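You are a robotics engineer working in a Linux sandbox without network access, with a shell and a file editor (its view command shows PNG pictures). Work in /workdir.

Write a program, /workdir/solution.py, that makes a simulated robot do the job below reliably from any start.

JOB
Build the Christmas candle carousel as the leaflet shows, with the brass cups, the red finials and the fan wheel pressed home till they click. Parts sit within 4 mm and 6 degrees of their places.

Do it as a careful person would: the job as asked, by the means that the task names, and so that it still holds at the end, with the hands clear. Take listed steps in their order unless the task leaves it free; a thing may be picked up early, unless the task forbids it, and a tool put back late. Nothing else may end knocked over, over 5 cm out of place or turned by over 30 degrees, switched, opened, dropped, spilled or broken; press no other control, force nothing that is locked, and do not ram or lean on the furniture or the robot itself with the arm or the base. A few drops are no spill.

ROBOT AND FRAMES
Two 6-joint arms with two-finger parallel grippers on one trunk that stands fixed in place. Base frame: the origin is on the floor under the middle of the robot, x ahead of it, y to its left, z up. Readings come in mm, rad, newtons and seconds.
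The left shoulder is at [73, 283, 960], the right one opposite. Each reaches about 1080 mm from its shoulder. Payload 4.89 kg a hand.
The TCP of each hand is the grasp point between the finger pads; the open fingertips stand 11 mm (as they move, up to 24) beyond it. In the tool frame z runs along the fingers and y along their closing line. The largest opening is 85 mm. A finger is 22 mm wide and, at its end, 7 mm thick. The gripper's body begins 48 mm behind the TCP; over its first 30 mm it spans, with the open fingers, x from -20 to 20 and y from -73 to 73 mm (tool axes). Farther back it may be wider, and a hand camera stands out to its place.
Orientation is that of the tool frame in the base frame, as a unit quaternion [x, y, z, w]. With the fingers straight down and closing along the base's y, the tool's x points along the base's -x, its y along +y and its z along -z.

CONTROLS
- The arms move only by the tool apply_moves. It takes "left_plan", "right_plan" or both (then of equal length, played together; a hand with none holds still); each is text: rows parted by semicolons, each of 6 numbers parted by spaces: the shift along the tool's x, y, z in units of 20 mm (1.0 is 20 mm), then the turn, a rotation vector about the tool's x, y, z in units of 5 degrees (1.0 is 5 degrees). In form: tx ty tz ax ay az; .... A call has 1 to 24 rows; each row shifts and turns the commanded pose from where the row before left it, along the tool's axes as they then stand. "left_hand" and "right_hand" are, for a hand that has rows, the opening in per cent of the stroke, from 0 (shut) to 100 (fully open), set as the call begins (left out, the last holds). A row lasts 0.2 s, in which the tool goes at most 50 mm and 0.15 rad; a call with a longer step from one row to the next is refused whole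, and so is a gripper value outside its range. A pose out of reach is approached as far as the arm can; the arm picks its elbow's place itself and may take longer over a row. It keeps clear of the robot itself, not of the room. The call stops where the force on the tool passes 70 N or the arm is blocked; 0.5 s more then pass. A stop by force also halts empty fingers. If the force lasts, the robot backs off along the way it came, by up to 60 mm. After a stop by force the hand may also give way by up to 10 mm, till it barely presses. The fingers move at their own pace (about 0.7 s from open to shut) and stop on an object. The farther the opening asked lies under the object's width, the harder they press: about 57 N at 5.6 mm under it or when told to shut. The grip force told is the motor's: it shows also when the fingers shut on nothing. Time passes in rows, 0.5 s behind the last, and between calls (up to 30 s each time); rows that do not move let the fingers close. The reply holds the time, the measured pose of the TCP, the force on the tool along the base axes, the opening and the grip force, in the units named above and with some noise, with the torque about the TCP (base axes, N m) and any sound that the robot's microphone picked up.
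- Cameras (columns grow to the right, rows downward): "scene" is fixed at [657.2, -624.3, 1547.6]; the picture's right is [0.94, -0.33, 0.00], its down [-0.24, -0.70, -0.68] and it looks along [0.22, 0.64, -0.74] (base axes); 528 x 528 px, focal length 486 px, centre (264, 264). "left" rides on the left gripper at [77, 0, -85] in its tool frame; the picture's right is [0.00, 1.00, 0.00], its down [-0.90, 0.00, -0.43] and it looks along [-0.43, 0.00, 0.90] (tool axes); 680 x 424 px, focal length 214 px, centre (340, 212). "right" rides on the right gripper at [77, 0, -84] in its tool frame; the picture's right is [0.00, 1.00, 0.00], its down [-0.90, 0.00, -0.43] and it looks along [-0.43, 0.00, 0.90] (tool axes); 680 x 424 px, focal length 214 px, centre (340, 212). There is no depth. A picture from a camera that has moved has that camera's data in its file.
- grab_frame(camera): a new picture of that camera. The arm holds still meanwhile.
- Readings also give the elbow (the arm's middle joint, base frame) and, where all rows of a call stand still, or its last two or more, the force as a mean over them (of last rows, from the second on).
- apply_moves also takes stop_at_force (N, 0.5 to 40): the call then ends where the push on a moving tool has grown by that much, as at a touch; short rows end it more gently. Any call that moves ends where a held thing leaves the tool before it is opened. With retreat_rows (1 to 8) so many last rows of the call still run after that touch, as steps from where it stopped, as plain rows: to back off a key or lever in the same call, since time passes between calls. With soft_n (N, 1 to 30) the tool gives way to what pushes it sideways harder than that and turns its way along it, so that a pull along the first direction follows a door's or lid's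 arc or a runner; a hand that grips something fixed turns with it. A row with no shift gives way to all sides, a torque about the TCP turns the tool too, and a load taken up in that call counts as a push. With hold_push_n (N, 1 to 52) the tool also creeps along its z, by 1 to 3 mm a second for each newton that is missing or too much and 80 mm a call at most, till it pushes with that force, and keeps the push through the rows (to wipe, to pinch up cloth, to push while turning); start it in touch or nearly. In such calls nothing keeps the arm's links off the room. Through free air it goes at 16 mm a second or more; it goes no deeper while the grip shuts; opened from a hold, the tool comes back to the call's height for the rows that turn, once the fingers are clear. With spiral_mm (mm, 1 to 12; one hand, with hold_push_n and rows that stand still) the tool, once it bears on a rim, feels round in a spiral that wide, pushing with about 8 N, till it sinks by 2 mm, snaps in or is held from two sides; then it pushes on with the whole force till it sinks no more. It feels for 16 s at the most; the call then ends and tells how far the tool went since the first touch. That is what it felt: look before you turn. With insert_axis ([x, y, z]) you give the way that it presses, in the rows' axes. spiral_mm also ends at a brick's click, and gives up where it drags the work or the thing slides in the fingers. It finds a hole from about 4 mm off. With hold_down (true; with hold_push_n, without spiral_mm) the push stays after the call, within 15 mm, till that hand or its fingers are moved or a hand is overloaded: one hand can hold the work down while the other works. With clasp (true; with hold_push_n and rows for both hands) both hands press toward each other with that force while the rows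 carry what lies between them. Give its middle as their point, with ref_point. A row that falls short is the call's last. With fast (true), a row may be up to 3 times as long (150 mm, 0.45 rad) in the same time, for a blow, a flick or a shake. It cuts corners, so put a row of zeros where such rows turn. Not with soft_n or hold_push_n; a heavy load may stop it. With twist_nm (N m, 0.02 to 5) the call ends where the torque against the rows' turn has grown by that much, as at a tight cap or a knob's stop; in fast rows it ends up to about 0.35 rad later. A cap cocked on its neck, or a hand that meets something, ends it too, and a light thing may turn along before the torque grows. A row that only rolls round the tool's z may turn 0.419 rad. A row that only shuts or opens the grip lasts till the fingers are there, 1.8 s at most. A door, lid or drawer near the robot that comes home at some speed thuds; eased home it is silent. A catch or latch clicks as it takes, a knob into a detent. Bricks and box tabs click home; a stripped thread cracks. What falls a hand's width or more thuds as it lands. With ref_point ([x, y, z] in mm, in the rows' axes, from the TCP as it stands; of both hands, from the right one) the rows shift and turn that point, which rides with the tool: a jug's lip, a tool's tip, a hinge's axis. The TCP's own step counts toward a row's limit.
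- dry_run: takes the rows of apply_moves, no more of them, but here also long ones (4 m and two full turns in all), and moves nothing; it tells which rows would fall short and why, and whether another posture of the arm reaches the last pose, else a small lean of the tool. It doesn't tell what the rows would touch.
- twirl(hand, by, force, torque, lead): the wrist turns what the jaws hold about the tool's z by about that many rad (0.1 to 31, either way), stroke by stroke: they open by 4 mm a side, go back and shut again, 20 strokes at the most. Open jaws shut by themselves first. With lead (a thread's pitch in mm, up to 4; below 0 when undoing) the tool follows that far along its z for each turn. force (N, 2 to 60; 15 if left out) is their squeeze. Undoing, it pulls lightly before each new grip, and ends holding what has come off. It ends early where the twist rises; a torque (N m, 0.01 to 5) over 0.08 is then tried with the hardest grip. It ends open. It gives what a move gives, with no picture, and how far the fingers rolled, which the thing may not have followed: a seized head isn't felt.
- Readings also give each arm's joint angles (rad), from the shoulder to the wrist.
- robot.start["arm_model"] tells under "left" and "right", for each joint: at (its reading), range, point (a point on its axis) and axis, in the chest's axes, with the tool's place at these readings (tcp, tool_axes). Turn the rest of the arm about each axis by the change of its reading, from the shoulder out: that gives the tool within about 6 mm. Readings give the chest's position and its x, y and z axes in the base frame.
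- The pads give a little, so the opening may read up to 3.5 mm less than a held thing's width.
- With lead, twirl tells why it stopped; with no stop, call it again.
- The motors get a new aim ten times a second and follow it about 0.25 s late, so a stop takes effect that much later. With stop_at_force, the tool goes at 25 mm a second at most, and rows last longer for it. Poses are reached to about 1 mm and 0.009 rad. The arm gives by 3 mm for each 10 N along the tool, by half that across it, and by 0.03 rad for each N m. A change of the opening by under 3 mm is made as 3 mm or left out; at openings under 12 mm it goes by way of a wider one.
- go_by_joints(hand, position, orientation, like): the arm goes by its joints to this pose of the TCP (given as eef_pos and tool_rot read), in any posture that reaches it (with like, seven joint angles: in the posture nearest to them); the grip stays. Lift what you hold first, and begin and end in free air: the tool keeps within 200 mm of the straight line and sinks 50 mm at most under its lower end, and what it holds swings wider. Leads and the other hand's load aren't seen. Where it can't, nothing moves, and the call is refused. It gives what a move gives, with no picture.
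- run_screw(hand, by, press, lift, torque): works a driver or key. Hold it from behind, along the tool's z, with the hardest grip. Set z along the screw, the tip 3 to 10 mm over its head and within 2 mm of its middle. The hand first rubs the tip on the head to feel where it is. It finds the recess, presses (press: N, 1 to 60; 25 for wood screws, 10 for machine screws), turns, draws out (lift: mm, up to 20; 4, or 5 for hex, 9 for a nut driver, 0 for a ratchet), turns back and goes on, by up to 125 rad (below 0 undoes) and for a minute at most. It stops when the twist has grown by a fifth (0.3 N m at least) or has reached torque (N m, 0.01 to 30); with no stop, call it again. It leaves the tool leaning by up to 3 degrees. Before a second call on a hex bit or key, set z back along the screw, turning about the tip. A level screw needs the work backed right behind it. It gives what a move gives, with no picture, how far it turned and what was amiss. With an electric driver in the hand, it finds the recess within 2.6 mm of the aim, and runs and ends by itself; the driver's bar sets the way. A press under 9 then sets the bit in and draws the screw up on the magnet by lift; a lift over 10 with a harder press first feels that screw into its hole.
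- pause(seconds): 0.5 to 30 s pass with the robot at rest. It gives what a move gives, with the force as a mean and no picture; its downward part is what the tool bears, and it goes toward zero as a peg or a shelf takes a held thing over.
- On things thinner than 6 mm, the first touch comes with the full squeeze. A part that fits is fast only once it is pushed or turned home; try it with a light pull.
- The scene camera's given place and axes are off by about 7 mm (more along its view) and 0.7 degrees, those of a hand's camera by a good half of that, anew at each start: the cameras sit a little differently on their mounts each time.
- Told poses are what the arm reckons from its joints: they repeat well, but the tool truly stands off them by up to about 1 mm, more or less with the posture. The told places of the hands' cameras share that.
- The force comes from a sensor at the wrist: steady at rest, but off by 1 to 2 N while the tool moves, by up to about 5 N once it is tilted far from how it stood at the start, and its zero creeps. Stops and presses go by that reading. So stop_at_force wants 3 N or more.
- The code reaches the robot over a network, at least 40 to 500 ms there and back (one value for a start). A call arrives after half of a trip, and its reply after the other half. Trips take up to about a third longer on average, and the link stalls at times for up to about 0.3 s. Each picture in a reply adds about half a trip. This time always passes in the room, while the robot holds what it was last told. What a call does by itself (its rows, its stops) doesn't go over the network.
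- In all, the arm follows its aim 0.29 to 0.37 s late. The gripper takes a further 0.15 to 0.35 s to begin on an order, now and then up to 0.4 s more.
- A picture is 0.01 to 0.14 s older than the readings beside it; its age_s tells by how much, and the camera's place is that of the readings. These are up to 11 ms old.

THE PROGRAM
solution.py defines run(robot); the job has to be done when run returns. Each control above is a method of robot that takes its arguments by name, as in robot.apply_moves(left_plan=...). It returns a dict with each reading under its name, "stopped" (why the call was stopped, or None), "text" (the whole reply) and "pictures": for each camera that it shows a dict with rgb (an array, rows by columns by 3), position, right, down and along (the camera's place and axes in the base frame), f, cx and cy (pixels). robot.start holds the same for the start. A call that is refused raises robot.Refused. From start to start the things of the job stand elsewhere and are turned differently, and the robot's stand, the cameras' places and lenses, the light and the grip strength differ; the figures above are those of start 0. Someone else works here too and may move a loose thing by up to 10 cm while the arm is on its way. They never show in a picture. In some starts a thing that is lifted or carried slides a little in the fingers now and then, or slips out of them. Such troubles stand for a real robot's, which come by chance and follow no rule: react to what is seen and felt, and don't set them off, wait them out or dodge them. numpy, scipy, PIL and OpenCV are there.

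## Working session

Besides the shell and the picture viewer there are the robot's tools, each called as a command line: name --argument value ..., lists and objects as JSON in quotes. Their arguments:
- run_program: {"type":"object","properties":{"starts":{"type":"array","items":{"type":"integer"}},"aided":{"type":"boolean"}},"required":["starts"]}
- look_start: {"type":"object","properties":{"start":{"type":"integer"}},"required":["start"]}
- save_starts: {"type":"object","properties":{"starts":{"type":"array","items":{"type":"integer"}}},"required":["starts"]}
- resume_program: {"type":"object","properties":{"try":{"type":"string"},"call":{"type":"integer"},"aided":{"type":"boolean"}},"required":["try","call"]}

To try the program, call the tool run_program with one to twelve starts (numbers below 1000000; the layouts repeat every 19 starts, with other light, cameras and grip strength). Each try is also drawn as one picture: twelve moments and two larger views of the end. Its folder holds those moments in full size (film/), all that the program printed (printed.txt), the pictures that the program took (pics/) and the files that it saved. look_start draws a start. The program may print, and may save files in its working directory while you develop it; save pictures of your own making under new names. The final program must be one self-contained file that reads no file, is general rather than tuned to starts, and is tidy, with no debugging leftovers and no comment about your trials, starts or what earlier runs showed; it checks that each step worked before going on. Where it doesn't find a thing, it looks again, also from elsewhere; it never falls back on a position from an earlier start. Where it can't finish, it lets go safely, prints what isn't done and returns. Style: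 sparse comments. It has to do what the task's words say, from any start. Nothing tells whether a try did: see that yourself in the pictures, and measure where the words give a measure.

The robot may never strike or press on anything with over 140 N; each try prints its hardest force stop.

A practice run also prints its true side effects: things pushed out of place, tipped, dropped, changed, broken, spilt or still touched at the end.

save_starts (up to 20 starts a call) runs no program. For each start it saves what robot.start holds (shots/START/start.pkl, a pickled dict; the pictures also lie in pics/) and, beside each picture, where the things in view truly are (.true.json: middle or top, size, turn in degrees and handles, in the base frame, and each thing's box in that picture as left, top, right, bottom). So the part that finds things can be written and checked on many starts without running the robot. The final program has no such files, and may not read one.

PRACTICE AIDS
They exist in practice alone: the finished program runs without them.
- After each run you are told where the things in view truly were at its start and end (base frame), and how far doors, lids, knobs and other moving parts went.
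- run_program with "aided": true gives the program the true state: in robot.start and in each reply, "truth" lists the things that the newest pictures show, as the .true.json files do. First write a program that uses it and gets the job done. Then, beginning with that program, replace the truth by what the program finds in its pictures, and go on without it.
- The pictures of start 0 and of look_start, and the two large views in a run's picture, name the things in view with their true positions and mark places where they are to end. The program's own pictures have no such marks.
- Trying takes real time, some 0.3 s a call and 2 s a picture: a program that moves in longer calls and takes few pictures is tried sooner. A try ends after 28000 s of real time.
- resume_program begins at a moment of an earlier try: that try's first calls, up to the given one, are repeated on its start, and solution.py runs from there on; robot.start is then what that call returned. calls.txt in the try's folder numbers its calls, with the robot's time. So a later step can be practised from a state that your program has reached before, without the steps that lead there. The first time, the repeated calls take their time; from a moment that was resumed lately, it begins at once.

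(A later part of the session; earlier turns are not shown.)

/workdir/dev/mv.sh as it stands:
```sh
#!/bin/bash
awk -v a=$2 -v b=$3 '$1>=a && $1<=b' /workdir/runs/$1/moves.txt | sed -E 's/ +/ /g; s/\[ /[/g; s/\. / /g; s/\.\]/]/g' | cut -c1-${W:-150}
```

run_program --starts '[2,3,4,20,29]' --aided true

```text
start 2: the program ran to its end; ended at 2050 s after 1133 calls; force stops 0; side effects: none; picture: runs/014_start2/film.png
truly, at the start (base frame, mm): carousel base middle [854.0, 15.0, 750.0], turned -104.0 degrees; turntable middle [961.0, -209.0, 837.0], turned -106.0 degrees; fir tree middle [699.0, 435.0, 772.0], turned -175.0 degrees; fir tree middle [615.0, 165.0, 772.0], turned -92.0 degrees; fir tree middle [614.0, 405.0, 772.0], turned -154.0 degrees; pillar middle [743.0, 375.0, 821.0], turned -90.0 degrees; pillar middle [743.0, 315.0, 821.0], turned -90.0 degrees; cross bar middle [692.0, 48.0, 747.0], turned -94.0 degrees; candle middle [759.0, -157.0, 778.0], turned -90.0 degrees; candle middle [759.0, -219.0, 778.0], turned -90.0 degrees; candle middle [759.0, -281.0, 778.0], turned -90.0 degrees; candle middle [759.0, -343.0, 778.0], turned -90.0 degrees; star middle [622.0, 338.0, 770.0], turned -162.0 degrees; finial middle [639.0, -49.0, 750.0], turned 172.0 degrees; finial middle [690.0, 189.0, 750.0], turned -44.0 degrees; candle cup middle [640.0, -202.0, 754.0], turned 45.0 degrees
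truly, at the end (base frame, mm): carousel base middle [717.0, 12.0, 750.0], turned -103.0 degrees; turntable middle [717.0, 12.0, 839.0], turned -106.0 degrees; fir tree middle [683.0, 22.0, 800.0], turned -132.0 degrees; fir tree middle [725.0, -22.0, 800.0], turned -32.0 degrees; fir tree middle [742.0, 36.0, 800.0], turned 72.0 degrees; pillar middle [699.0, -66.0, 821.0], turned -129.0 degrees; pillar middle [734.0, 90.0, 821.0], turned -117.0 degrees; cross bar middle [716.0, 12.0, 877.0], turned -103.0 degrees; candle middle [794.0, 43.0, 799.0], turned -121.0 degrees; candle middle [773.0, -51.0, 799.0], turned -119.0 degrees; candle middle [638.0, -20.0, 799.0], turned -84.0 degrees; candle middle [660.0, 74.0, 799.0], turned -130.0 degrees; star middle [816.0, 318.0, 747.0], turned -147.0 degrees; finial middle [734.0, 90.0, 898.0], turned 47.0 degrees; finial middle [699.0, -66.0, 898.0], turned 151.0 degrees; candle cup middle [660.0, 74.0, 765.0], turned 45.0 degrees
57 TROUBLE lay no good grip on the star
162 laid
241 TROUBLE the base is not where it was
581 TROUBLE the pillar does not go in
716 TROUBLE the pillar does not go in
1036 TROUBLE no good grip on the star
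1067 TROUBLE no star is found
1099 TROUBLE no star is found
1131 TROUBLE no star is found
Not done: star

start 3: the program ran to its end; ended at 2155 s after 1031 calls; force stops 0; side effects: none; picture: runs/014_start3/film.png
truly, at the start (base frame, mm): carousel base middle [892.0, 62.0, 750.0], turned -80.0 degrees; turntable middle [984.0, -200.0, 837.0], turned -66.0 degrees; fir tree middle [693.0, 21.0, 772.0], turned -49.0 degrees; fir tree middle [728.0, 438.0, 772.0], turned 10.0 degrees; fir tree middle [685.0, 434.0, 772.0], turned 5.0 degrees; pillar middle [798.0, 364.0, 821.0], turned -88.0 degrees; pillar middle [800.0, 304.0, 821.0], turned -88.0 degrees; cross bar middle [719.0, 10.0, 747.0], turned -86.0 degrees; candle middle [808.0, -182.0, 778.0], turned -87.0 degrees; candle middle [811.0, -244.0, 778.0], turned -87.0 degrees; candle middle [814.0, -306.0, 778.0], turned -87.0 degrees; candle middle [818.0, -368.0, 778.0], turned -87.0 degrees; star middle [803.0, 451.0, 770.0], turned 117.0 degrees; finial middle [978.0, 215.0, 750.0], turned -48.0 degrees; finial middle [678.0, 193.0, 750.0], turned 153.0 degrees; candle cup middle [736.0, -460.0, 754.0], turned 140.0 degrees
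truly, at the end (base frame, mm): carousel base middle [768.0, 0.0, 750.0], turned -80.0 degrees; turntable middle [768.0, 0.0, 839.0], turned -79.0 degrees; fir tree middle [791.0, -27.0, 800.0], turned 54.0 degrees; fir tree middle [734.0, -8.0, 800.0], turned -169.0 degrees; fir tree middle [780.0, 33.0, 800.0], turned 148.0 degrees; pillar middle [755.0, 78.0, 821.0], turned -159.0 degrees; pillar middle [782.0, -80.0, 821.0], turned -97.0 degrees; cross bar middle [768.0, 0.0, 877.0], turned -80.0 degrees; candle middle [693.0, 35.0, 799.0], turned -50.0 degrees; candle middle [708.0, -60.0, 799.0], turned -72.0 degrees; candle middle [828.0, 58.0, 799.0], turned -58.0 degrees; candle middle [844.0, -36.0, 799.0], turned -67.0 degrees; star middle [731.0, 471.0, 747.0], turned 136.0 degrees; finial middle [755.0, 78.0, 898.0], turned 6.0 degrees; finial middle [782.0, -80.0, 898.0], turned -149.0 degrees; candle cup middle [692.0, 35.0, 765.0], turned 126.0 degrees
57 TROUBLE lay no good grip on the star
164 laid
214 TROUBLE the cross bar is not where it was
536 TROUBLE the pillar is not where it was
598 TROUBLE the cross bar slipped out
677 TROUBLE the finial slipped out
914 TROUBLE no good grip on the star
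955 TROUBLE no good grip on the star
997 TROUBLE no good grip on the star
1029 TROUBLE no star is found
Not done: star

start 4: the program ran to its end; ended at 1760 s after 811 calls; force stops 0; side effects: none; picture: runs/014_start4/film.png
truly, at the start (base frame, mm): carousel base middle [828.0, 85.0, 750.0], turned -88.0 degrees; turntable middle [923.0, -324.0, 831.0], turned 111.0 degrees; fir tree middle [601.0, 367.0, 772.0], turned 67.0 degrees; fir tree middle [770.0, 464.0, 772.0], turned 129.0 degrees; fir tree middle [666.0, 70.0, 772.0], turned -63.0 degrees; pillar middle [699.0, 388.0, 821.0], turned -86.0 degrees; pillar middle [703.0, 328.0, 821.0], turned -86.0 degrees; cross bar middle [690.0, 50.0, 747.0], turned -90.0 degrees; candle middle [759.0, -157.0, 778.0], turned -90.0 degrees; candle middle [759.0, -219.0, 778.0], turned -90.0 degrees; candle middle [759.0, -281.0, 778.0], turned -90.0 degrees; candle middle [759.0, -343.0, 778.0], turned -90.0 degrees; star middle [640.0, -5.0, 770.0], turned 54.0 degrees; finial middle [688.0, 505.0, 750.0], turned 105.0 degrees; finial middle [641.0, -192.0, 750.0], turned -112.0 degrees; candle cup middle [629.0, -338.0, 754.0], turned 12.0 degrees
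truly, at the end (base frame, mm): carousel base middle [741.0, 96.0, 750.0], turned -88.0 degrees; turntable middle [740.0, 96.0, 839.0], turned 153.0 degrees; fir tree middle [705.0, 94.0, 800.0], turned 58.0 degrees; fir tree middle [756.0, 128.0, 800.0], turned 11.0 degrees; fir tree middle [760.0, 67.0, 800.0], turned 1.0 degrees; pillar middle [744.0, 17.0, 822.0], turned -104.0 degrees; pillar middle [737.0, 177.0, 822.0], turned -118.0 degrees; cross bar middle [740.0, 96.0, 877.0], turned -88.0 degrees; candle middle [811.0, 51.0, 799.0], turned 11.0 degrees; candle middle [807.0, 147.0, 799.0], turned 144.0 degrees; candle middle [670.0, 142.0, 799.0], turned -102.0 degrees; candle middle [673.0, 45.0, 799.0], turned -60.0 degrees; star middle [638.0, -65.0, 747.0], turned -21.0 degrees; finial middle [737.0, 177.0, 898.0], turned 158.0 degrees; finial middle [744.0, 17.0, 898.0], turned 157.0 degrees; candle cup middle [674.0, 46.0, 765.0], turned 47.0 degrees
42 TROUBLE lay no good grip on the star
165 laid
682 TROUBLE no good grip on the star
725 TROUBLE no good grip on the star
765 TROUBLE no good grip on the star
808 TROUBLE no good grip on the star
Not done: star

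start 20: the program ran to its end; ended at 740 s after 368 calls; force stops 0; side effects: none; picture: runs/014_start20/film.png
truly, at the start (base frame, mm): carousel base middle [894.0, 60.0, 750.0], turned -95.0 degrees; turntable middle [941.0, -384.0, 831.0], turned 114.0 degrees; fir tree middle [700.0, 428.0, 772.0], turned -110.0 degrees; fir tree middle [694.0, 215.0, 772.0], turned 78.0 degrees; fir tree middle [672.0, 151.0, 772.0], turned -173.0 degrees; pillar middle [800.0, 352.0, 821.0], turned -90.0 degrees; pillar middle [800.0, 292.0, 821.0], turned -90.0 degrees; cross bar middle [736.0, 58.0, 747.0], turned 89.0 degrees; candle middle [815.0, -160.0, 778.0], turned -91.0 degrees; candle middle [814.0, -222.0, 778.0], turned -91.0 degrees; candle middle [813.0, -284.0, 778.0], turned -91.0 degrees; candle middle [812.0, -346.0, 778.0], turned -91.0 degrees; star middle [682.0, 78.0, 770.0], turned 147.0 degrees; finial middle [848.0, 492.0, 750.0], turned 71.0 degrees; finial middle [778.0, -96.0, 750.0], turned -35.0 degrees; candle cup middle [677.0, -334.0, 754.0], turned 130.0 degrees
truly, at the end (base frame, mm): carousel base middle [894.0, 60.0, 750.0], turned -95.0 degrees; turntable middle [941.0, -384.0, 831.0], turned 114.0 degrees; fir tree middle [700.0, 428.0, 772.0], turned -110.0 degrees; fir tree middle [694.0, 215.0, 772.0], turned 78.0 degrees; fir tree middle [672.0, 151.0, 772.0], turned -173.0 degrees; pillar middle [800.0, 352.0, 821.0], turned -90.0 degrees; pillar middle [758.0, 587.0, 752.0], turned -121.0 degrees; cross bar middle [865.0, -536.0, 747.0], turned -30.0 degrees; candle middle [727.0, -576.0, 747.0], turned -179.0 degrees; candle middle [814.0, -222.0, 778.0], turned -91.0 degrees; candle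 middle [813.0, -284.0, 778.0], turned -91.0 degrees; candle middle [812.0, -346.0, 778.0], turned -91.0 degrees; star middle [767.0, 95.0, 747.0], turned 10.0 degrees; finial middle [848.0, 492.0, 750.0], turned 71.0 degrees; finial middle [691.0, -195.0, 750.0], turned -90.0 degrees; candle cup middle [677.0, -334.0, 754.0], turned 130.0 degrees
38 TROUBLE lay stopped in row 2 (right hand): the held thing left the tool; the commanded pose is now the measured one
81 TROUBLE lay no good grip on the star
189 laid
270 TROUBLE the way for the base can't be cleared
302 TROUBLE the way for the base can't be cleared
334 TROUBLE the way for the base can't be cleared
366 TROUBLE the way for the base can't be cleared
Not done: turntable, tree, tree, tree, cup, cup, cup, cup, pillar, pillar, cross bar, finial, finial, candle, candle, candle, candle, fan wheel, star

start 29: the program crashed; ended at 145 s after 73 calls; force stops 0; side effects: cc star on the floor; picture: runs/014_start29/film.png
truly, at the start (base frame, mm): carousel base middle [960.0, 10.0, 750.0], turned -98.0 degrees; turntable middle [1059.0, -397.0, 831.0], turned 80.0 degrees; fir tree middle [782.0, 423.0, 751.0], turned -10.0 degrees; fir tree middle [745.0, 416.0, 772.0], turned -116.0 degrees; fir tree middle [785.0, 97.0, 772.0], turned 64.0 degrees; pillar middle [843.0, 325.0, 821.0], turned -90.0 degrees; pillar middle [843.0, 265.0, 821.0], turned -90.0 degrees; cross bar middle [809.0, 2.0, 747.0], turned -89.0 degrees; candle middle [859.0, -207.0, 778.0], turned -90.0 degrees; candle middle [859.0, -269.0, 778.0], turned -90.0 degrees; candle middle [859.0, -331.0, 778.0], turned -90.0 degrees; candle middle [859.0, -393.0, 778.0], turned -90.0 degrees; star middle [725.0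, 154.0, 770.0], turned -22.0 degrees; finial middle [732.0, 246.0, 750.0], turned -59.0 degrees; finial middle [744.0, -238.0, 750.0], turned 3.0 degrees; candle cup middle [744.0, -377.0, 754.0], turned 103.0 degrees
truly, at the end (base frame, mm): carousel base middle [960.0, 10.0, 750.0], turned -98.0 degrees; turntable middle [1059.0, -397.0, 831.0], turned 80.0 degrees; fir tree middle [782.0, 423.0, 751.0], turned -10.0 degrees; fir tree middle [745.0, 416.0, 772.0], turned -116.0 degrees; fir tree middle [785.0, 97.0, 772.0], turned 64.0 degrees; pillar middle [843.0, 325.0, 821.0], turned -90.0 degrees; pillar middle [843.0, 265.0, 821.0], turned -90.0 degrees; cross bar middle [809.0, 2.0, 747.0], turned -89.0 degrees; candle middle [859.0, -207.0, 778.0], turned -90.0 degrees; candle middle [859.0, -269.0, 778.0], turned -90.0 degrees; candle middle [859.0, -331.0, 778.0], turned -90.0 degrees; candle middle [859.0, -393.0, 778.0], turned -90.0 degrees; finial middle [732.0, 246.0, 750.0], turned -59.0 degrees; finial middle [744.0, -238.0, 750.0], turned 3.0 degrees; candle cup middle [744.0, -377.0, 754.0], turned 103.0 degrees; candle cup middle [741.0, -502.0, 754.0], turned 70.0 degrees
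41 TROUBLE lay stopped in row 2 (left hand): the held thing left the tool; the commanded pose is now the measured one
Traceback (most recent call last):
  File "solution.py", line 1831, in run
    lay(job)
    ~~~^^^^^
  File "solution.py", line 1843, in lay
    parts = sorted(w.loose(kind), key=lambda q: -q.pose.tilt); part = parts[0]
                                                                      ~~~~~^^^
IndexError: list index out of range
```

```bash
cd /workdir/dev; for k in 2 3 4 20 29; do echo == $k; grep -E " star" ../runs/014_start$k/log.txt | grep -vE "cost|found" | sed -E 's/ +/ /g; s/\[ /[/g; s/\. / /g; s/\.\]/]/g' | cut -c1-130 | head -8; done 2>&1 | head -42; ./mv.sh 014_start2 54 57;  ./mv.sh 014_start4 679 682; ./mv.sh 014_start4 722 725;  ./mv.sh 014_start3 911 914; ./mv.sh 014_start29 37 41
```

```text
== 2
32 31 PLAN star t0 left lean 0 c0.7 [622 337 796] t0 r-14 s459 24 -> spot t0 [830 268 796] t0 r-1 s678 24
36 31 refit star 0.68 0.8 [622.4 337.3 769.6] 0 moved [0.2 -0 -0.2] | true [622 338 770] y-162 t0
38 31 refit star 0.69 0.73 [622.4 337.5 769.5] 0 moved [-0 0.2 -0.3] | true [622 338 770] y-162 t0
40 31 picked star left lean 0 w 5.9 err [0.4 -0 0.1]
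44 31 held star 0.002 [0 0 1.5] 0 at [829.2 267.5 794.7] | true [829 268 795] y-180 t1
46 31 down star [0 0 0.1]
49 32 refit star 0.82 0.82 [828.9 268.4 769.4] 0 moved [-0.4 0.3 -0.5] | true [828 268 770] y180 t0
49 34 PLAN star t0 left lean 45 c4.9 [829 249 773] t45 r-111 s734 55 -> spot t97 [839 247 765] t52 r65 s755 43
== 3
32 30 PLAN star t0 left lean 0 c0.7 [803 452 796] t0 r77 s637 24 -> spot t0 [755 511 796] t0 r18 s593 24
36 30 refit star 0.71 0.8 [802.4 451.7 769.5] 0 moved [-0.3 -0.1 -0.3] | true [803 451 770] y117 t0
38 30 refit star 0.76 0.87 [802.3 451.6 769.6] 0 moved [0 -0.1 -0.2] | true [803 451 770] y117 t0
40 30 picked star left lean 0 w 6.0 err [0.5 0 0.2]
44 30 held star 0.008 [-1 0 2] 0 at [754.5 510.6 794.8] | true [755 510 795] y180 t0
46 30 down star [0 0 -0.1]
49 30 refit star 0.81 0.8 [754.5 510.7 769.3] 0 moved [-0.1 -0.2 -0.6] | true [755 510 770] y-180 t0
49 32 PLAN star t0 left lean 52 c4.9 [754 531 771] t52 r-44 s657 55 -> spot t97 [733 524 766] t45 r55 s455 43
== 4
32 25 PLAN star t0 left lean 52 c4.9 [624 6 771] t52 r8 s445 55 -> spot t97 [654 -88 766] t45 r-41 s760 43
37 25 refit star 0.68 0.81 [640.4 -5.5 770 ] 0 moved [0.3 -0 0.2] | true [640 -5 770] y54 t0
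39 25 refit star 0.69 0.78 [640.5 -5.6 770 ] 0 moved [0.1 -0.1 0.1] | true [640 -5 770] y54 t0
42 25 TROUBLE lay no good grip on the star
671 134 PLAN star t97 right lean 38 c5.4 [648 -40 764] t59 r111 s489 43 -> SEAT [723 96 978] t38 r26 s647 55
677 134 refit star 0.53 0.73 [648.7 -34.1 745.7] 97 moved [-1.4 -1.1 -0.8] | true [649 -33 747] y-7 t97
679 134 refit star 0.58 0.76 [648.8 -33.9 744.9] 97 moved [0.1 0.2 -1.6] | true [649 -33 747] y-7 t97
682 134 TROUBLE no good grip on the star
== 20
32 24 PLAN star t0 right lean 45 c4.9 [672 62 773] t45 r-24 s531 55 -> spot t97 [800 -443 765] t52 r51 s672 43
34 25 refit star 0.63 0.67 [681.9 78.2 770.3] 0 moved [-0.7 0.8 0.5] | true [682 78 770] y147 t0
36 25 refit star 0.65 0.73 [681.9 78.2 770.6] 0 moved [0 -0 0.7] | true [682 78 770] y147 t0
71 45 PLAN star t110 left lean 128 c4.9 [764 122 776] t19 r6 s579 55 -> spot t97 [882 228 768] t31 r-35 s655 43
76 45 refit star 0.57 0.62 [769 118.2 752.4] 113 moved [0.7 0.4 1.2] | true [768 119 754] y75 t112
78 45 refit star 0.65 0.75 [769 118.1 752.5] 113 moved [0.2 0.3 -1.6] | true [768 119 754] y75 t112
81 45 TROUBLE lay no good grip on the star
== 29
32 26 PLAN star t0 left lean 45 c4.9 [718 137 773] t45 r-97 s631 55 -> spot t97 [869 427 765] t52 r-55 s733 43
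37 26 refit star 0.57 0.66 [725.4 154.6 770.1] 0 moved [0.1 0.1 0.2] | true [725 154 770] y-22 t0
39 26 refit star 0.61 0.72 [725.5 154.7 769.9] 0 moved [0 0.1 0.1] | true [725 154 770] y-22 t0
55 119.3 l [829 249.6 772.7] e [-0.2 0.1 -0.1] 0.5 F [-0.9 1.8 -1 ] w 54.7 {'stop_at_force': 6}
56 121.4 l [829 249.5 772.8] e [0 -0.1 0.1] 0.1 F [-1.1 1.8 -1 ] w 0.0 {'left_hand': 0.0}
57 123.1 l [829 249.5 772.8] e [0 0 0] 0.0 F [-1.1 1.7 -1 ] w 55.3 {'left_hand': 64.7}
680 1437.8 r [647.7 -41.9 763.7] e [0.2 -0.9 -0.1] 0.2 F [1.3 -2.2 0.9] w 43.2 {'stop_at_force': 6}
681 1439.9 r [647.5 -40.2 769.6] e [-0.2 1.7 5.9] 0.7 F [0.4 1.1 15 ] w 14.0 {'right_hand': 0.0}
682 1442.4 r [647.7 -40 769.4] e [0.2 0.2 -0.2] 0.2 F [1.6 -2.3 0.7] w 42.8 {'right_hand': 50.6}
723 1546.4 l [651.9 -39.9 769.3] e [-0.1 0.3 0.2] 0.4 F [-0.3 1 1.2] w 43.2 {'stop_at_force': 6}
724 1548.5 l [652.3 -39.8 770.3] e [0.4 0.1 1 ] 0.2 F [-0.1 1.8 5.6] w 14.8 {'left_hand': 0.0}
725 1550.7 l [652.3 -39.9 770.3] e [0 -0.1 0 ] 0.2 F [-0.4 0.9 1 ] w 43.2 {'left_hand': 50.6}
912 1906.3 l [750.6 490.6 768.8] e [0.6 -0.1 -0.3] 0.2 F [-0.3 -0.8 -0.2] w 43.2 {'stop_at_force': 6}
913 1908.3 l [750.8 490.5 770.2] e [0.2 -0.1 1.4] 0.2 F [-0.1 -1 3.6] w 14.8 {'left_hand': 0.0}
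914 1910.2 l [750.8 490.4 768.4] e [0 -0.1 -1.8] 0.0 F [-0.7 -0.9 0.4] w 43.2 {'left_hand': 50.6}
38 89.6 l [718.1 136.8 800.4] e [-0.3 -0.2 -0.6] 0.2 F [-1.2 1 0.1] w 55.1 
40 91.8 l [718.3 137 773.4] e [0 -0.2 0.4] 0.3 F [-1.6 1 0.4] w 55.1 {'stop_at_force': 6}
41 93.1 l [718.3 137 773.4] e [0 0 0] 0.0 F [-1.1 1.2 0.4] w 13.3 stopped in row 2 (left hand): the held thing left the tool; the comman {'left_hand':
```

```bash
cd /workdir/dev; wc -l src/*.py; cat src/a_head.py src/b_shapes.py
```

```text
  118 src/a_head.py
  149 src/b_shapes.py
  414 src/c_vision.py
  135 src/d_arm.py
  182 src/e_plan.py
  274 src/f_world.py
  517 src/g_job.py
 1789 total
"""Builds the candle carousel in the leaflet's order. Lengths are in mm, angles in rad."""
import copy
import functools
import itertools
import math

import cv2
import numpy as np
from scipy import ndimage
from scipy.optimize import least_squares, linear_sum_assignment
from scipy.spatial import ConvexHull, cKDTree
from scipy.spatial.transform import Rotation

cv2.setNumThreads(1)

HANDS = ("left", "right")
AHEAD, LEFT, UP = np.eye(3)
DEG = math.pi / 180
TABLE, RACK = 740.0, 760.0


class Trouble(Exception):
    """A step did not work out."""


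# ---------------------------------------------------------------- geometry

def norm(v):
    return float(np.linalg.norm(v))


def unit(v):
    return np.asarray(v, float) / max(norm(v), 1e-9)


def turn(rotvec):
    return cv2.Rodrigues(np.asarray(rotvec, float))[0]


def rotvec(R):
    return Rotation.from_matrix(R).as_rotvec()


def spin(angle):
    return turn(UP * angle)


def level(angle):
    return np.array([math.cos(angle), math.sin(angle), 0.0])


def bearing(v):
    return math.atan2(v[1], v[0])


def wrap(angle, period=2 * math.pi):
    return (angle + period / 2) % period - period / 2


def between(a, b):
    return math.acos(np.clip(unit(a) @ unit(b), -1, 1))


def apart(a, b):
    """Distance seen from above."""
    return math.hypot(a[0] - b[0], a[1] - b[1])


def swing(a, b):
    """The least rotation that takes direction a to direction b."""
    axis = np.cross(a, b)
    if norm(axis) < 1e-9:
        axis = np.cross(a, [0.3, 0.5, 0.8])
    return turn(unit(axis) * between(a, b))


class Pose:
    def __init__(self, p, R=None):
        self.p = np.array(p, float)
        self.R = np.eye(3) if R is None else np.array(R, float)

    def __mul__(self, other):
        return Pose(self.p + self.R @ other.p, self.R @ other.R)

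    def inv(self):
        return Pose(-self.p @ self.R, self.R.T)

    def out(self, points):
        return np.asarray(points, float) @ self.R.T + self.p

    def into(self, points):
        return (np.asarray(points, float) - self.p) @ self.R

    def moved(self, shift):
        return Pose(self.p + shift, self.R)

    def turned(self, R, about):
        return Pose(about + R @ (self.p - about), R @ self.R)

    def toward(self, other, share):
        return Pose(self.p + share * (other.p - self.p), self.R @ turn(share * rotvec(self.R.T @ other.R)))

    def angle_to(self, other):
        return norm(rotvec(self.R.T @ other.R))

    @property
    def axis(self):
        return self.R[:, 2]

    @property
    def tilt(self):
        return between(self.axis, UP)

    @property
    def yaw(self):
        return bearing(self.R[:, 0])


# ---------------------------------------------------------------- shapes: lists of (colour, corners of a convex piece)

def circle(radius, count):
    angles = np.arange(count) * 2 * math.pi / count
    return np.c_[np.cos(angles), np.sin(angles)] * radius * 2 / (1 + math.cos(math.pi / count))


def slab(outline, *heights):
    return np.array([[x, y, z] for z in heights for x, y in outline], float)


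def box(xs, ys, zs):
    return np.array(list(itertools.product(xs, ys, zs)), float)


def lathe(tone, *profile):
    count = 20 if max(r for _, r in profile) < 20 else 72
    return tone, np.vstack([slab(circle(r, count), z) for z, r in profile])


def hole(at, radius):
    return "black", slab(circle(radius, 20), 0) + at


def placed(pieces, pose):
    return [(tone, pose.out(corners)) for tone, corners in pieces]


def skin(hulls, gap):
    """Points on the faces of convex bodies, about gap apart."""
    points = []
    for corners in hulls:
        for a, b, c in corners[ConvexHull(corners, qhull_options="QJ").simplices]:
            n = int(max(norm(b - a), norm(c - a), norm(c - b)) / gap * 1.4) + 1
            i, j = np.triu_indices(n + 1)
            points.append(a + np.outer(i, b - a) / n + np.outer(j - i, c - a) / n)
    points = np.vstack(list(hulls) + points)
    return points[np.unique(np.round(points / gap), axis=0, return_index=True)[1]]


class Kind:
    """A sort of part. Its frame has the origin at its foot and z along its upright axis.

    holds: the stretches to grip, as (lowest z, highest z, width, z that the pads stay above), and for one that
    isn't round the closing line's angle to y. rests: the tilts in degrees at which it may come to rest.
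    period: the turn about z that leaves it looking the same, 0 if round. peg: how far it sinks into a hole.
    shaky: how unwelcome it is to stand it on the table.
    """

    def __init__(self, name, tone, middle, pieces, holds=(), rests=(0,), period=0, peg=0, shaky=0):
        self.name, self.tone, self.middle, self.pieces = name, tone, np.array([0, 0, middle], float), pieces
        self.holds, self.rests, self.period, self.peg, self.shaky = holds, rests, period * DEG, peg, shaky
        self.flat = any(len(hold) > 4 for hold in holds)
        solid = [corners for tone, corners in pieces if tone != "black"]
        self.corners = np.vstack(solid)
        self.radius = np.hypot(*self.corners[:, :2].T).max()
        self.height = self.corners[:, 2].max()
        self.skin = skin(solid, 2.0)
        self.sparse = skin(solid, 6.0)
        self.faces = [ConvexHull(corners).equations for corners in solid]

    def contains(self, points):
        return np.any([(points @ faces[:, :3].T + faces[:, 3]).max(1) < 1 for faces in self.faces], 0)

    def resting(self, at, tilt, heading, floor=TABLE):
        """The pose with the middle over a point and the lowest corner on a floor."""
        R = spin(heading) @ turn(AHEAD * tilt * DEG)
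        p = np.array([at[0], at[1], 0]) - R @ self.middle
        p[2] = floor - (self.corners @ R[2]).min()
        return Pose(p, R)

    def stances(self, at):
        """The ways it may rest over a point: (pose, what speaks for it beforehand)."""
        for tilt in self.rests:
            large = max(self.height, 2 * self.radius) > 100
            usual = 0.05 if tilt == self.rests[0] else -0.1 if large and tilt > 45 else -0.03 * (tilt == 180)
            floors = [(TABLE, 0)] + [(RACK, -0.05)] * (self is not BASE)
            floors += [(RACK - self.peg, 0.1 * (self.tone in ("wood", "red")))] * (self.peg > 0 and not tilt)
            headings = range(0, 360, 30) if tilt % 180 else range(0, 180, 15) if self.flat else [0]
            for (floor, bonus), heading in itertools.product(floors, headings):
                yield self.resting(at, tilt, heading * DEG, floor), usual + bonus


PILLAR_HOLES = [level(a * DEG) * 80 for a in (0, 180)]
CUP_HOLES = [level(a * DEG) * 84 for a in (55, 125, 235, 305)]
TREE_HOLES = [level(a * DEG) * 35 for a in (90, 210, 330)]
BLADE = np.array([[r, s * w, 12 + 0.53 * s * w + dz] for r, w in ((14, 4), (77, 18), (87, 13), (91, 4))
                  for s in (-1, 1) for dz in (-1, 1)])
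STAR_ARM = np.array([[x, y, z] for x, z in ((0, 21), (5.3, 7.3), (0, -3), (-5.3, 7.3)) for y in (-3, 3)])
BAR_OUTLINE = np.vstack([circle(13, 24) + [x, 0] for x in (-82, 82)])

BASE = Kind("base", "dark", 14, [lathe("dark", (0, 105), (20, 105)), hole(20 * UP, 4.6)]
            + [hole(p + 20 * UP, 6.6) for p in PILLAR_HOLES] + [hole(p + 20 * UP, 4.6) for p in CUP_HOLES],
            period=180)
TURNTABLE = Kind("turntable", "white", 25, [
    lathe("brass", (0, 3.7), (12, 3.7)), lathe("brass", (12, 15.5), (16, 15.5)), lathe("white", (16.5, 52), (28.8, 52)),
    lathe("wood", (29, 6.5), (100, 6.5)), lathe("brass", (100, 3.8), (182, 3.8))]
    + [hole(p + 28.8 * UP, 4.6) for p in TREE_HOLES],
    holds=[(103, 182, 8, 103), (38, 100, 13, 36)], rests=(0, 18, 108), period=120, peg=12, shaky=6)
TREE = Kind("tree", "green", 29, [
    lathe("wood", (0, 4), (8, 4)), lathe("dark", (8, 7.7), (15, 7.7)), lathe("green", (15, 13.5), (25, 13.5), (30, 9.5)),
    lathe("green", (30, 10.5), (39, 10.5), (45, 6.5)), lathe("green", (45, 7.5), (51, 7.5), (65, 0.5))],
    holds=[(15, 25, 26.6, 9)], rests=(0, 101, 52), peg=8, shaky=2.5)
CUP = Kind("cup", "brass", 18, [
    lathe("brass", (0, 3.8), (10, 3.8)), lathe("brass", (10, 8), (12.6, 14.9), (13.7, 14.9)),
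    lathe("brass", (13, 10.4), (28.6, 10.4)), hole(28.4 * UP, 7.3)],
    holds=[(14, 29, 20.8, 15), (0, 10, 7.6, -5)], rests=(0, 48, 105, 180), peg=10, shaky=1)
PILLAR = Kind("pillar", "wood", 68, [
    lathe("wood", (0, 5.7), (13, 5.7)), lathe("wood", (13, 12), (22, 12), (26, 8)),
    lathe("wood", (26, 8), (31, 10), (35, 9)), lathe("wood", (35, 9), (103, 9)),
    lathe("wood", (103, 9), (108, 10), (113, 8)), lathe("wood", (113, 8), (116, 10.7), (123, 10.7)),
    lathe("wood", (123, 3.8), (149, 3.8))],
    holds=[(114, 125, 21.5, 40), (40, 100, 18, 36), (13, 22, 24, -9)], rests=(0, 91), peg=13, shaky=6)
BAR = Kind("cross bar", "dark", 8, [("dark", slab(BAR_OUTLINE, 0, 14))] + [hole([x, 0, 14], 4.6) for x in (-80, 0, 80)],
           holds=[(0, 14, 26, 2, 0)], period=180)
FINIAL = Kind("finial", "red", 11, [
    lathe("red", (0, 9.8), (14, 9.8), (18, 5.8)), lathe("red", (18, 5.8), (20, 6.8), (22, 6.7), (27, 1.7))],
    holds=[(0, 14, 20, -1)], rests=(90, 0))
CANDLE = Kind("candle", "red", 34, [lathe("red", (0, 7), (60, 7), (67.5, 2.5))],
              holds=[(20, 60, 14, 18), (0, 14, 14, -9)], rests=(0, 90), peg=16, shaky=2)
FAN = Kind("fan wheel", "red", 20, [lathe("red", (0, 16), (36, 16)), hole(36 * UP, 3.6)]
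           + [("wood", BLADE @ spin(k * 45 * DEG).T) for k in range(8)],
           holds=[(10, 36, 32, 21)], rests=(0, 180), period=45)
STAR = Kind("star", "brass", 32, [lathe("brass", (0, 2.8), (10, 2.8)), lathe("brass", (10, 7.5), (22, 7.5), (30, 3))]
            + [("brass", STAR_ARM @ turn(LEFT * k * 72 * DEG).T + 38.7 * UP) for k in range(5)],
            holds=[(31, 56, 6, 31, 0), (19, 25, 24.6, 4, 90)], rests=(0, 97), period=180, peg=10, shaky=6)
STOCK = {BASE: 1, TURNTABLE: 1, TREE: 3, CUP: 4, PILLAR: 2, BAR: 1, FINIAL: 2, CANDLE: 4, FAN: 1, STAR: 1}


def fingertip(opening):
    """How far the fingertips stand beyond the TCP."""
    return 24.3 - 57.15 + math.sqrt(57.15 ** 2 - (opening / 2 - 5.5) ** 2)


def gripper(opening):
    """Convex hulls in the tool frame: those of the fingers, and those of the rest of the hand."""
    s, tip = opening / 2, fingertip(opening)
    fingers = [box((-11, 11), (s, s + 7.3), (tip - 38, tip)), box((-7.5, 7.5), (s + 7, s + 13.5), (tip - 40, tip - 6))]
    links = [(s, tip - 38), (s + 27, tip - 39), (s + 33, tip - 47), (62 + 0.13 * opening, -62 - 0.35 * opening),
             (38, -92), (6, -78)]
    linkage = np.array([[x, y, z] for y, z in links for x in (-18, 18)])
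    palm = np.vstack([box((-14, 14), (-22, 22), [-48]), box((-20, 20), (-42, 42), (-75, -103))])
    lens = np.array([[x, y, z] for x, z in ((62, -96), (88, -83), (100, -107), (73, -119), (36, -126), (36, -112))
                     for y in (-14, 14)], float)
    body = lathe("", (-101, 38), (-165, 38), (-170, 43), (-240, 43))[1]
    rest = [linkage, linkage * [1, -1, 1], palm, lens, box((-56, -32), (-17, 17), (-122, -84)), body]
    return fingers + [f * [1, -1, 1] for f in fingers], rest
```

```bash
cd /workdir/dev; cat src/e_plan.py
```

```text
# ---------------------------------------------------------------- planning

class Ground:
    """How high things stand, seen from above, with their outlines widened by 2, 4, 8, 16 and 64 mm."""
    CELL = 2.0

    def __init__(self, points, floor=TABLE):
        self.floor, self.origin = floor, points[:, :2].min(0) - 70
        self.shape = np.int32((points[:, :2].max(0) + 70 - self.origin) / self.CELL)
        heights = np.zeros(self.shape.prod(), np.uint8)
        np.maximum.at(heights, self.index(points), np.uint8(np.clip(points[:, 2] - floor + 0.5, 0, 255)))
        maps = [cv2.dilate(heights.reshape(self.shape), disc(cells)) for cells in (1, 2, 4, 8)]
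        self.maps = [m.ravel() for m in maps + [cv2.dilate(maps[-1], disc(8), iterations=3)]]

    def index(self, points):
        i, j = (np.clip(np.int32((points[..., k] - self.origin[k]) / self.CELL + 0.5), 0, self.shape[k] - 1) for k in (0, 1))
        return i * self.shape[1] + j

    def gaps(self, points, *levels):
        """For each set of points, the least height over the ground at each level of widening."""
        index, heights = self.index(points), points[..., 2] - self.floor
        return [(heights - self.maps[k][index]).min(-1) for k in levels]


@functools.lru_cache(None)
def hand_points(opening):
    fingers, rest = gripper(opening)
    palm = skin(rest[2:3], 5)
    return [np.float32(skin(fingers, 4)), np.float32(np.r_[skin(rest, 10), palm[palm[:, 2] > -60]])]


def spread(p, R, points):
    """The points of a tool, for each of many poses."""
    return points @ np.float32(R).transpose(0, 2, 1) + np.float32(p)[:, None]


class Grasp:
    """A way to hold a part: the tool's pose in the part's frame, before any turn about the part's axis."""

    def __init__(self, pose, width, cost, across=None):
        self.pose, self.width, self.cost, self.across = pose, round(width), cost, across
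        self.lean = between(pose.axis, -UP)


TURNS = np.array([spin(k * 15 * DEG) for k in range(24)])


@functools.lru_cache(None)
def grasps(kind):
    """For each hold and lean, the best places of the pads that reach so far down and so far past the axis."""
    found, falls = [], any(45 < tilt < 135 for tilt in kind.rests)
    leans = (0, 10, 20, 30, 38, 45, 52, 59) + (75, 90, 105, 128) * falls + (143, 158) * (kind is CUP)
    for (low, high, width, floor, *across), lean in itertools.product(kind.holds, leans):
        R = aimed(0, lean * DEG)
        tips = np.array([[x, 0, z] for x in range(-16, 25) for z in range(low - 24, high + 8)], float)

        def margins(points):
            x, _, z = ((points - tips[:, None]) @ R).T
            return np.minimum(11 - abs(x), np.minimum(-z, 38 + z)).T

        line = margins(np.outer(np.arange(low + 0.5, high), UP))
        length, depth = (line > 1).sum(1), line.max(1)
        cost = 8 / np.clip(length, 0.1, 16) + 2 / np.maximum(depth, 0.1) + 0.003 * abs(tips[:, 2] - kind.middle[2])
        wide = kind.skin @ spin(sum(across) * DEG)
        wide = np.unique(np.round(wide[abs(wide[:, 1]) > width / 2 + 0.8] * [0.5, 0, 0.5]), axis=0) * 2
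        x, _, z = ((np.r_[[kind.height * UP], wide] - tips[:, None]) @ R).T
        pinched = ((z < 0.8) & (abs(x) < np.where(z < -38, 19, 11.8)))[1:].any(0)
        on_palm = (z[0] < -43 - fingertip(width)) & (abs(x[0]) < 22)
        cost[(length < 4) | (depth < 2.5) | pinched | on_palm] = np.inf
        past, lowest = tips[:, 0] + 11 * abs(math.cos(lean * DEG)), tips[:, 2] - 11 * math.sin(lean * DEG)
        chosen = set()
        limits = (99, 7.5, 6, 4.5, 3.5) if falls and lean > 25 else (99,)
        for most, least in itertools.product(limits, np.linspace(floor, high - 7, 4)):
            allowed = np.where((past <= most) & (lowest >= least), cost, np.inf)
            if allowed.min() < np.inf:
                chosen.add(allowed.argmin())
        for k, flip, along in itertools.product(sorted(chosen), (0, math.pi), (0, -45, 45) if kind is BAR else [0]):
            pose = Pose(tips[k] - fingertip(width) * R[:, 2] + along * AHEAD, R @ spin(flip))
            found.append(Grasp(pose, width, cost[k] + abs(along) / 30 + sum(across) / 30, *across))
    if kind in (FINIAL, CANDLE, CUP):
        for past, aside, flip in itertools.product((4, 7), (0, -6, 6), (-90, 90)):
            tip = [past - fingertip(kind.height), aside, kind.height / 2]
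            found.append(Grasp(Pose(tip, aimed(0, 90 * DEG) @ spin(flip * DEG)), kind.height, 6 + abs(aside) / 6 - past / 4))
    return found


def hand_cost(ground, p, R, opening):
    """What it costs to have the hand at each pose, for how near it comes to things."""
    fingers, rest = hand_points(opening)
    touching, near, close = ground.gaps(spread(p, R, fingers), 0, 1, 2)
    body, beside, wide = ground.gaps(spread(p, R, rest), 1, 2, 3)
    cost = 1.2 * (near < 1) + 0.4 * (close < 1) + 0.5 * ramp(-touching, -4, -1.5) + 1.2 * (beside < 4) + 0.4 * (wide < 8)
    return np.where((touching < 1.4) | (body < 4), np.inf, cost)


def arm_cost(ground, posture):
    gap = ground.gaps(posture.joints, 4)[0] - 62
    return posture.strain() + np.where(gap < 3, np.inf, ramp(-gap, -25, -3))


class Stop:
    """A pose at which a part is taken or left, with the cost of each arm, grasp and turn about the part's axis.

    symmetry: the turn about its axis that makes no difference here, 0 for any. rise: the way out of a hole.
    """

    def __init__(self, kind, pose, arms, holds, symmetry, extra=0.0, rise=0.0, seat=None, added=0.0):
        self.kind, self.pose, self.arms, self.holds = kind, pose, arms, holds
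        self.extra, self.seat, self.checked = extra, seat, False
        self.stride = max(round(symmetry / (15 * DEG)), 1)
        self.R = pose.R @ TURNS @ np.array([grasp.pose.R for grasp in holds])[:, None]
        self.p = pose.out(np.array([grasp.pose.p for grasp in holds]) @ TURNS.transpose(0, 2, 1)).transpose(1, 0, 2)
        tips = np.array([fingertip(grasp.width) for grasp in holds])[:, None]
        lowest = self.p[..., 2] + tips * self.R[..., 2, 2] - 11 * abs(self.R[..., 2, 0])
        barred = [[grasp.across is not None and (15 * k - grasp.across) % 180 > 0 for k in range(24)] for grasp in holds]
        self.own = np.where(np.array(barred) | (lowest < TABLE + 1.4), np.inf, 4 * abs(self.R[..., 2, 1]))
        self.own = self.own + np.array([np.where(Posture(arm, self.p + (rise + 25) * UP, self.R).span < 804, 0, np.inf)
                                        for arm in arms])
        self.own += added
        self.rate(self.own + np.array([Posture(arm, self.p, self.R).strain() for arm in arms]))

    def rate(self, cost):
        """best: for each arm, grasp and turn, the least cost among the turns that make no difference."""
        self.cost = cost
        folded = np.float32(cost.reshape(*cost.shape[:2], -1, self.stride).min(2) + self.extra)
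        self.best = np.tile(folded, 24 // self.stride) if self.stride > 1 else folded

    def check(self, ground):
        """Adds the cost of coming near other things, or near the part itself with the open hand."""
        itself = Ground(self.pose.out(self.kind.skin), self.pose.out(self.kind.corners)[:, 2].min() - 60)
        room = np.full(self.p.shape[:2], np.inf)
        self.opening, widths = np.zeros(room.shape, int), np.array([[grasp.width] for grasp in self.holds])
        for width in np.unique(widths):
            some = np.isfinite(self.cost).any(0) & (widths == width)
            shut = room.copy()
            shut[some] = hand_cost(ground, self.p[some], self.R[some], width)
            for play, extra in ((18, 0), (9, 1), (30, 2.5)):
                opening = min(width + play, STROKE)
                some &= room > shut + extra
                p, R = self.p[some], self.R[some]
                fingers, rest = hand_points(opening)
                bumps = (itself.gaps(spread(p, R, fingers), 0)[0] < 1) | (itself.gaps(spread(p, R, rest), 0)[0] < 3)
                cost = np.maximum(shut[some], hand_cost(ground, p, R, opening)) + np.where(bumps, np.inf, extra)
                self.opening[some] = np.where(cost < room[some], opening, self.opening[some])
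                room[some] = np.minimum(room[some], cost)
        self.rate(self.own + room + np.array([arm_cost(ground, Posture(arm, self.p, self.R)) for arm in self.arms]))
        self.checked = True

    def hand(self, arm, grasp, turn_index):
        """The tool's pose and the opening, for the cheapest turn that comes to the same as the given one."""
        turns = np.arange(turn_index % self.stride, 24, self.stride)
        k = turns[self.cost[arm, grasp, turns].argmin()]
        return Pose(self.p[grasp, k], self.R[grasp, k]), int(self.opening[grasp, k])


def first_move(start, relays, goals, ground):
    """The cheapest way from the start to any goal in up to four moves.

    Gives its cost and its first move as (arm, grasp, hand that takes, stop, hand that leaves), or None.
    """
    holding = np.array([[grasp.cost + 1.5] for grasp in start.holds], np.float32)
    while True:
        layers = [[(stop.best, [stop]) for stop in goals]]
        for _ in range(3 if relays else 0):
            costs = np.array(np.broadcast_arrays(*[cost for cost, _ in layers[-1]], relays[0].best))[:-1] + holding
            least, which = costs.min(0), costs.argmin(0)
            onward = [(stop, stop.best + least) for stop in relays]
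            layers.append([(stop.best + total.min() - stop.extra, [stop] + layers[-1][which.flat[total.argmin()]][1])
                           for stop, total in onward])
        taking = start.best + holding
        totals, chain = min(((taking + cost, chain) for cost, chain in sum(layers, [])), key=lambda way: way[0].min())
        if totals.min() == np.inf:
            return np.inf, None
        unchecked = [stop for stop in [start] + chain if not stop.checked]
        if not unchecked:
            arm, grasp, k = np.unravel_index(totals.argmin(), totals.shape)
            return totals.min(), (start.arms[arm], start.holds[grasp], start.hand(arm, grasp, k), chain[0],
                                  chain[0].hand(arm, grasp, k))
        for stop in unchecked:
            stop.check(ground)
```

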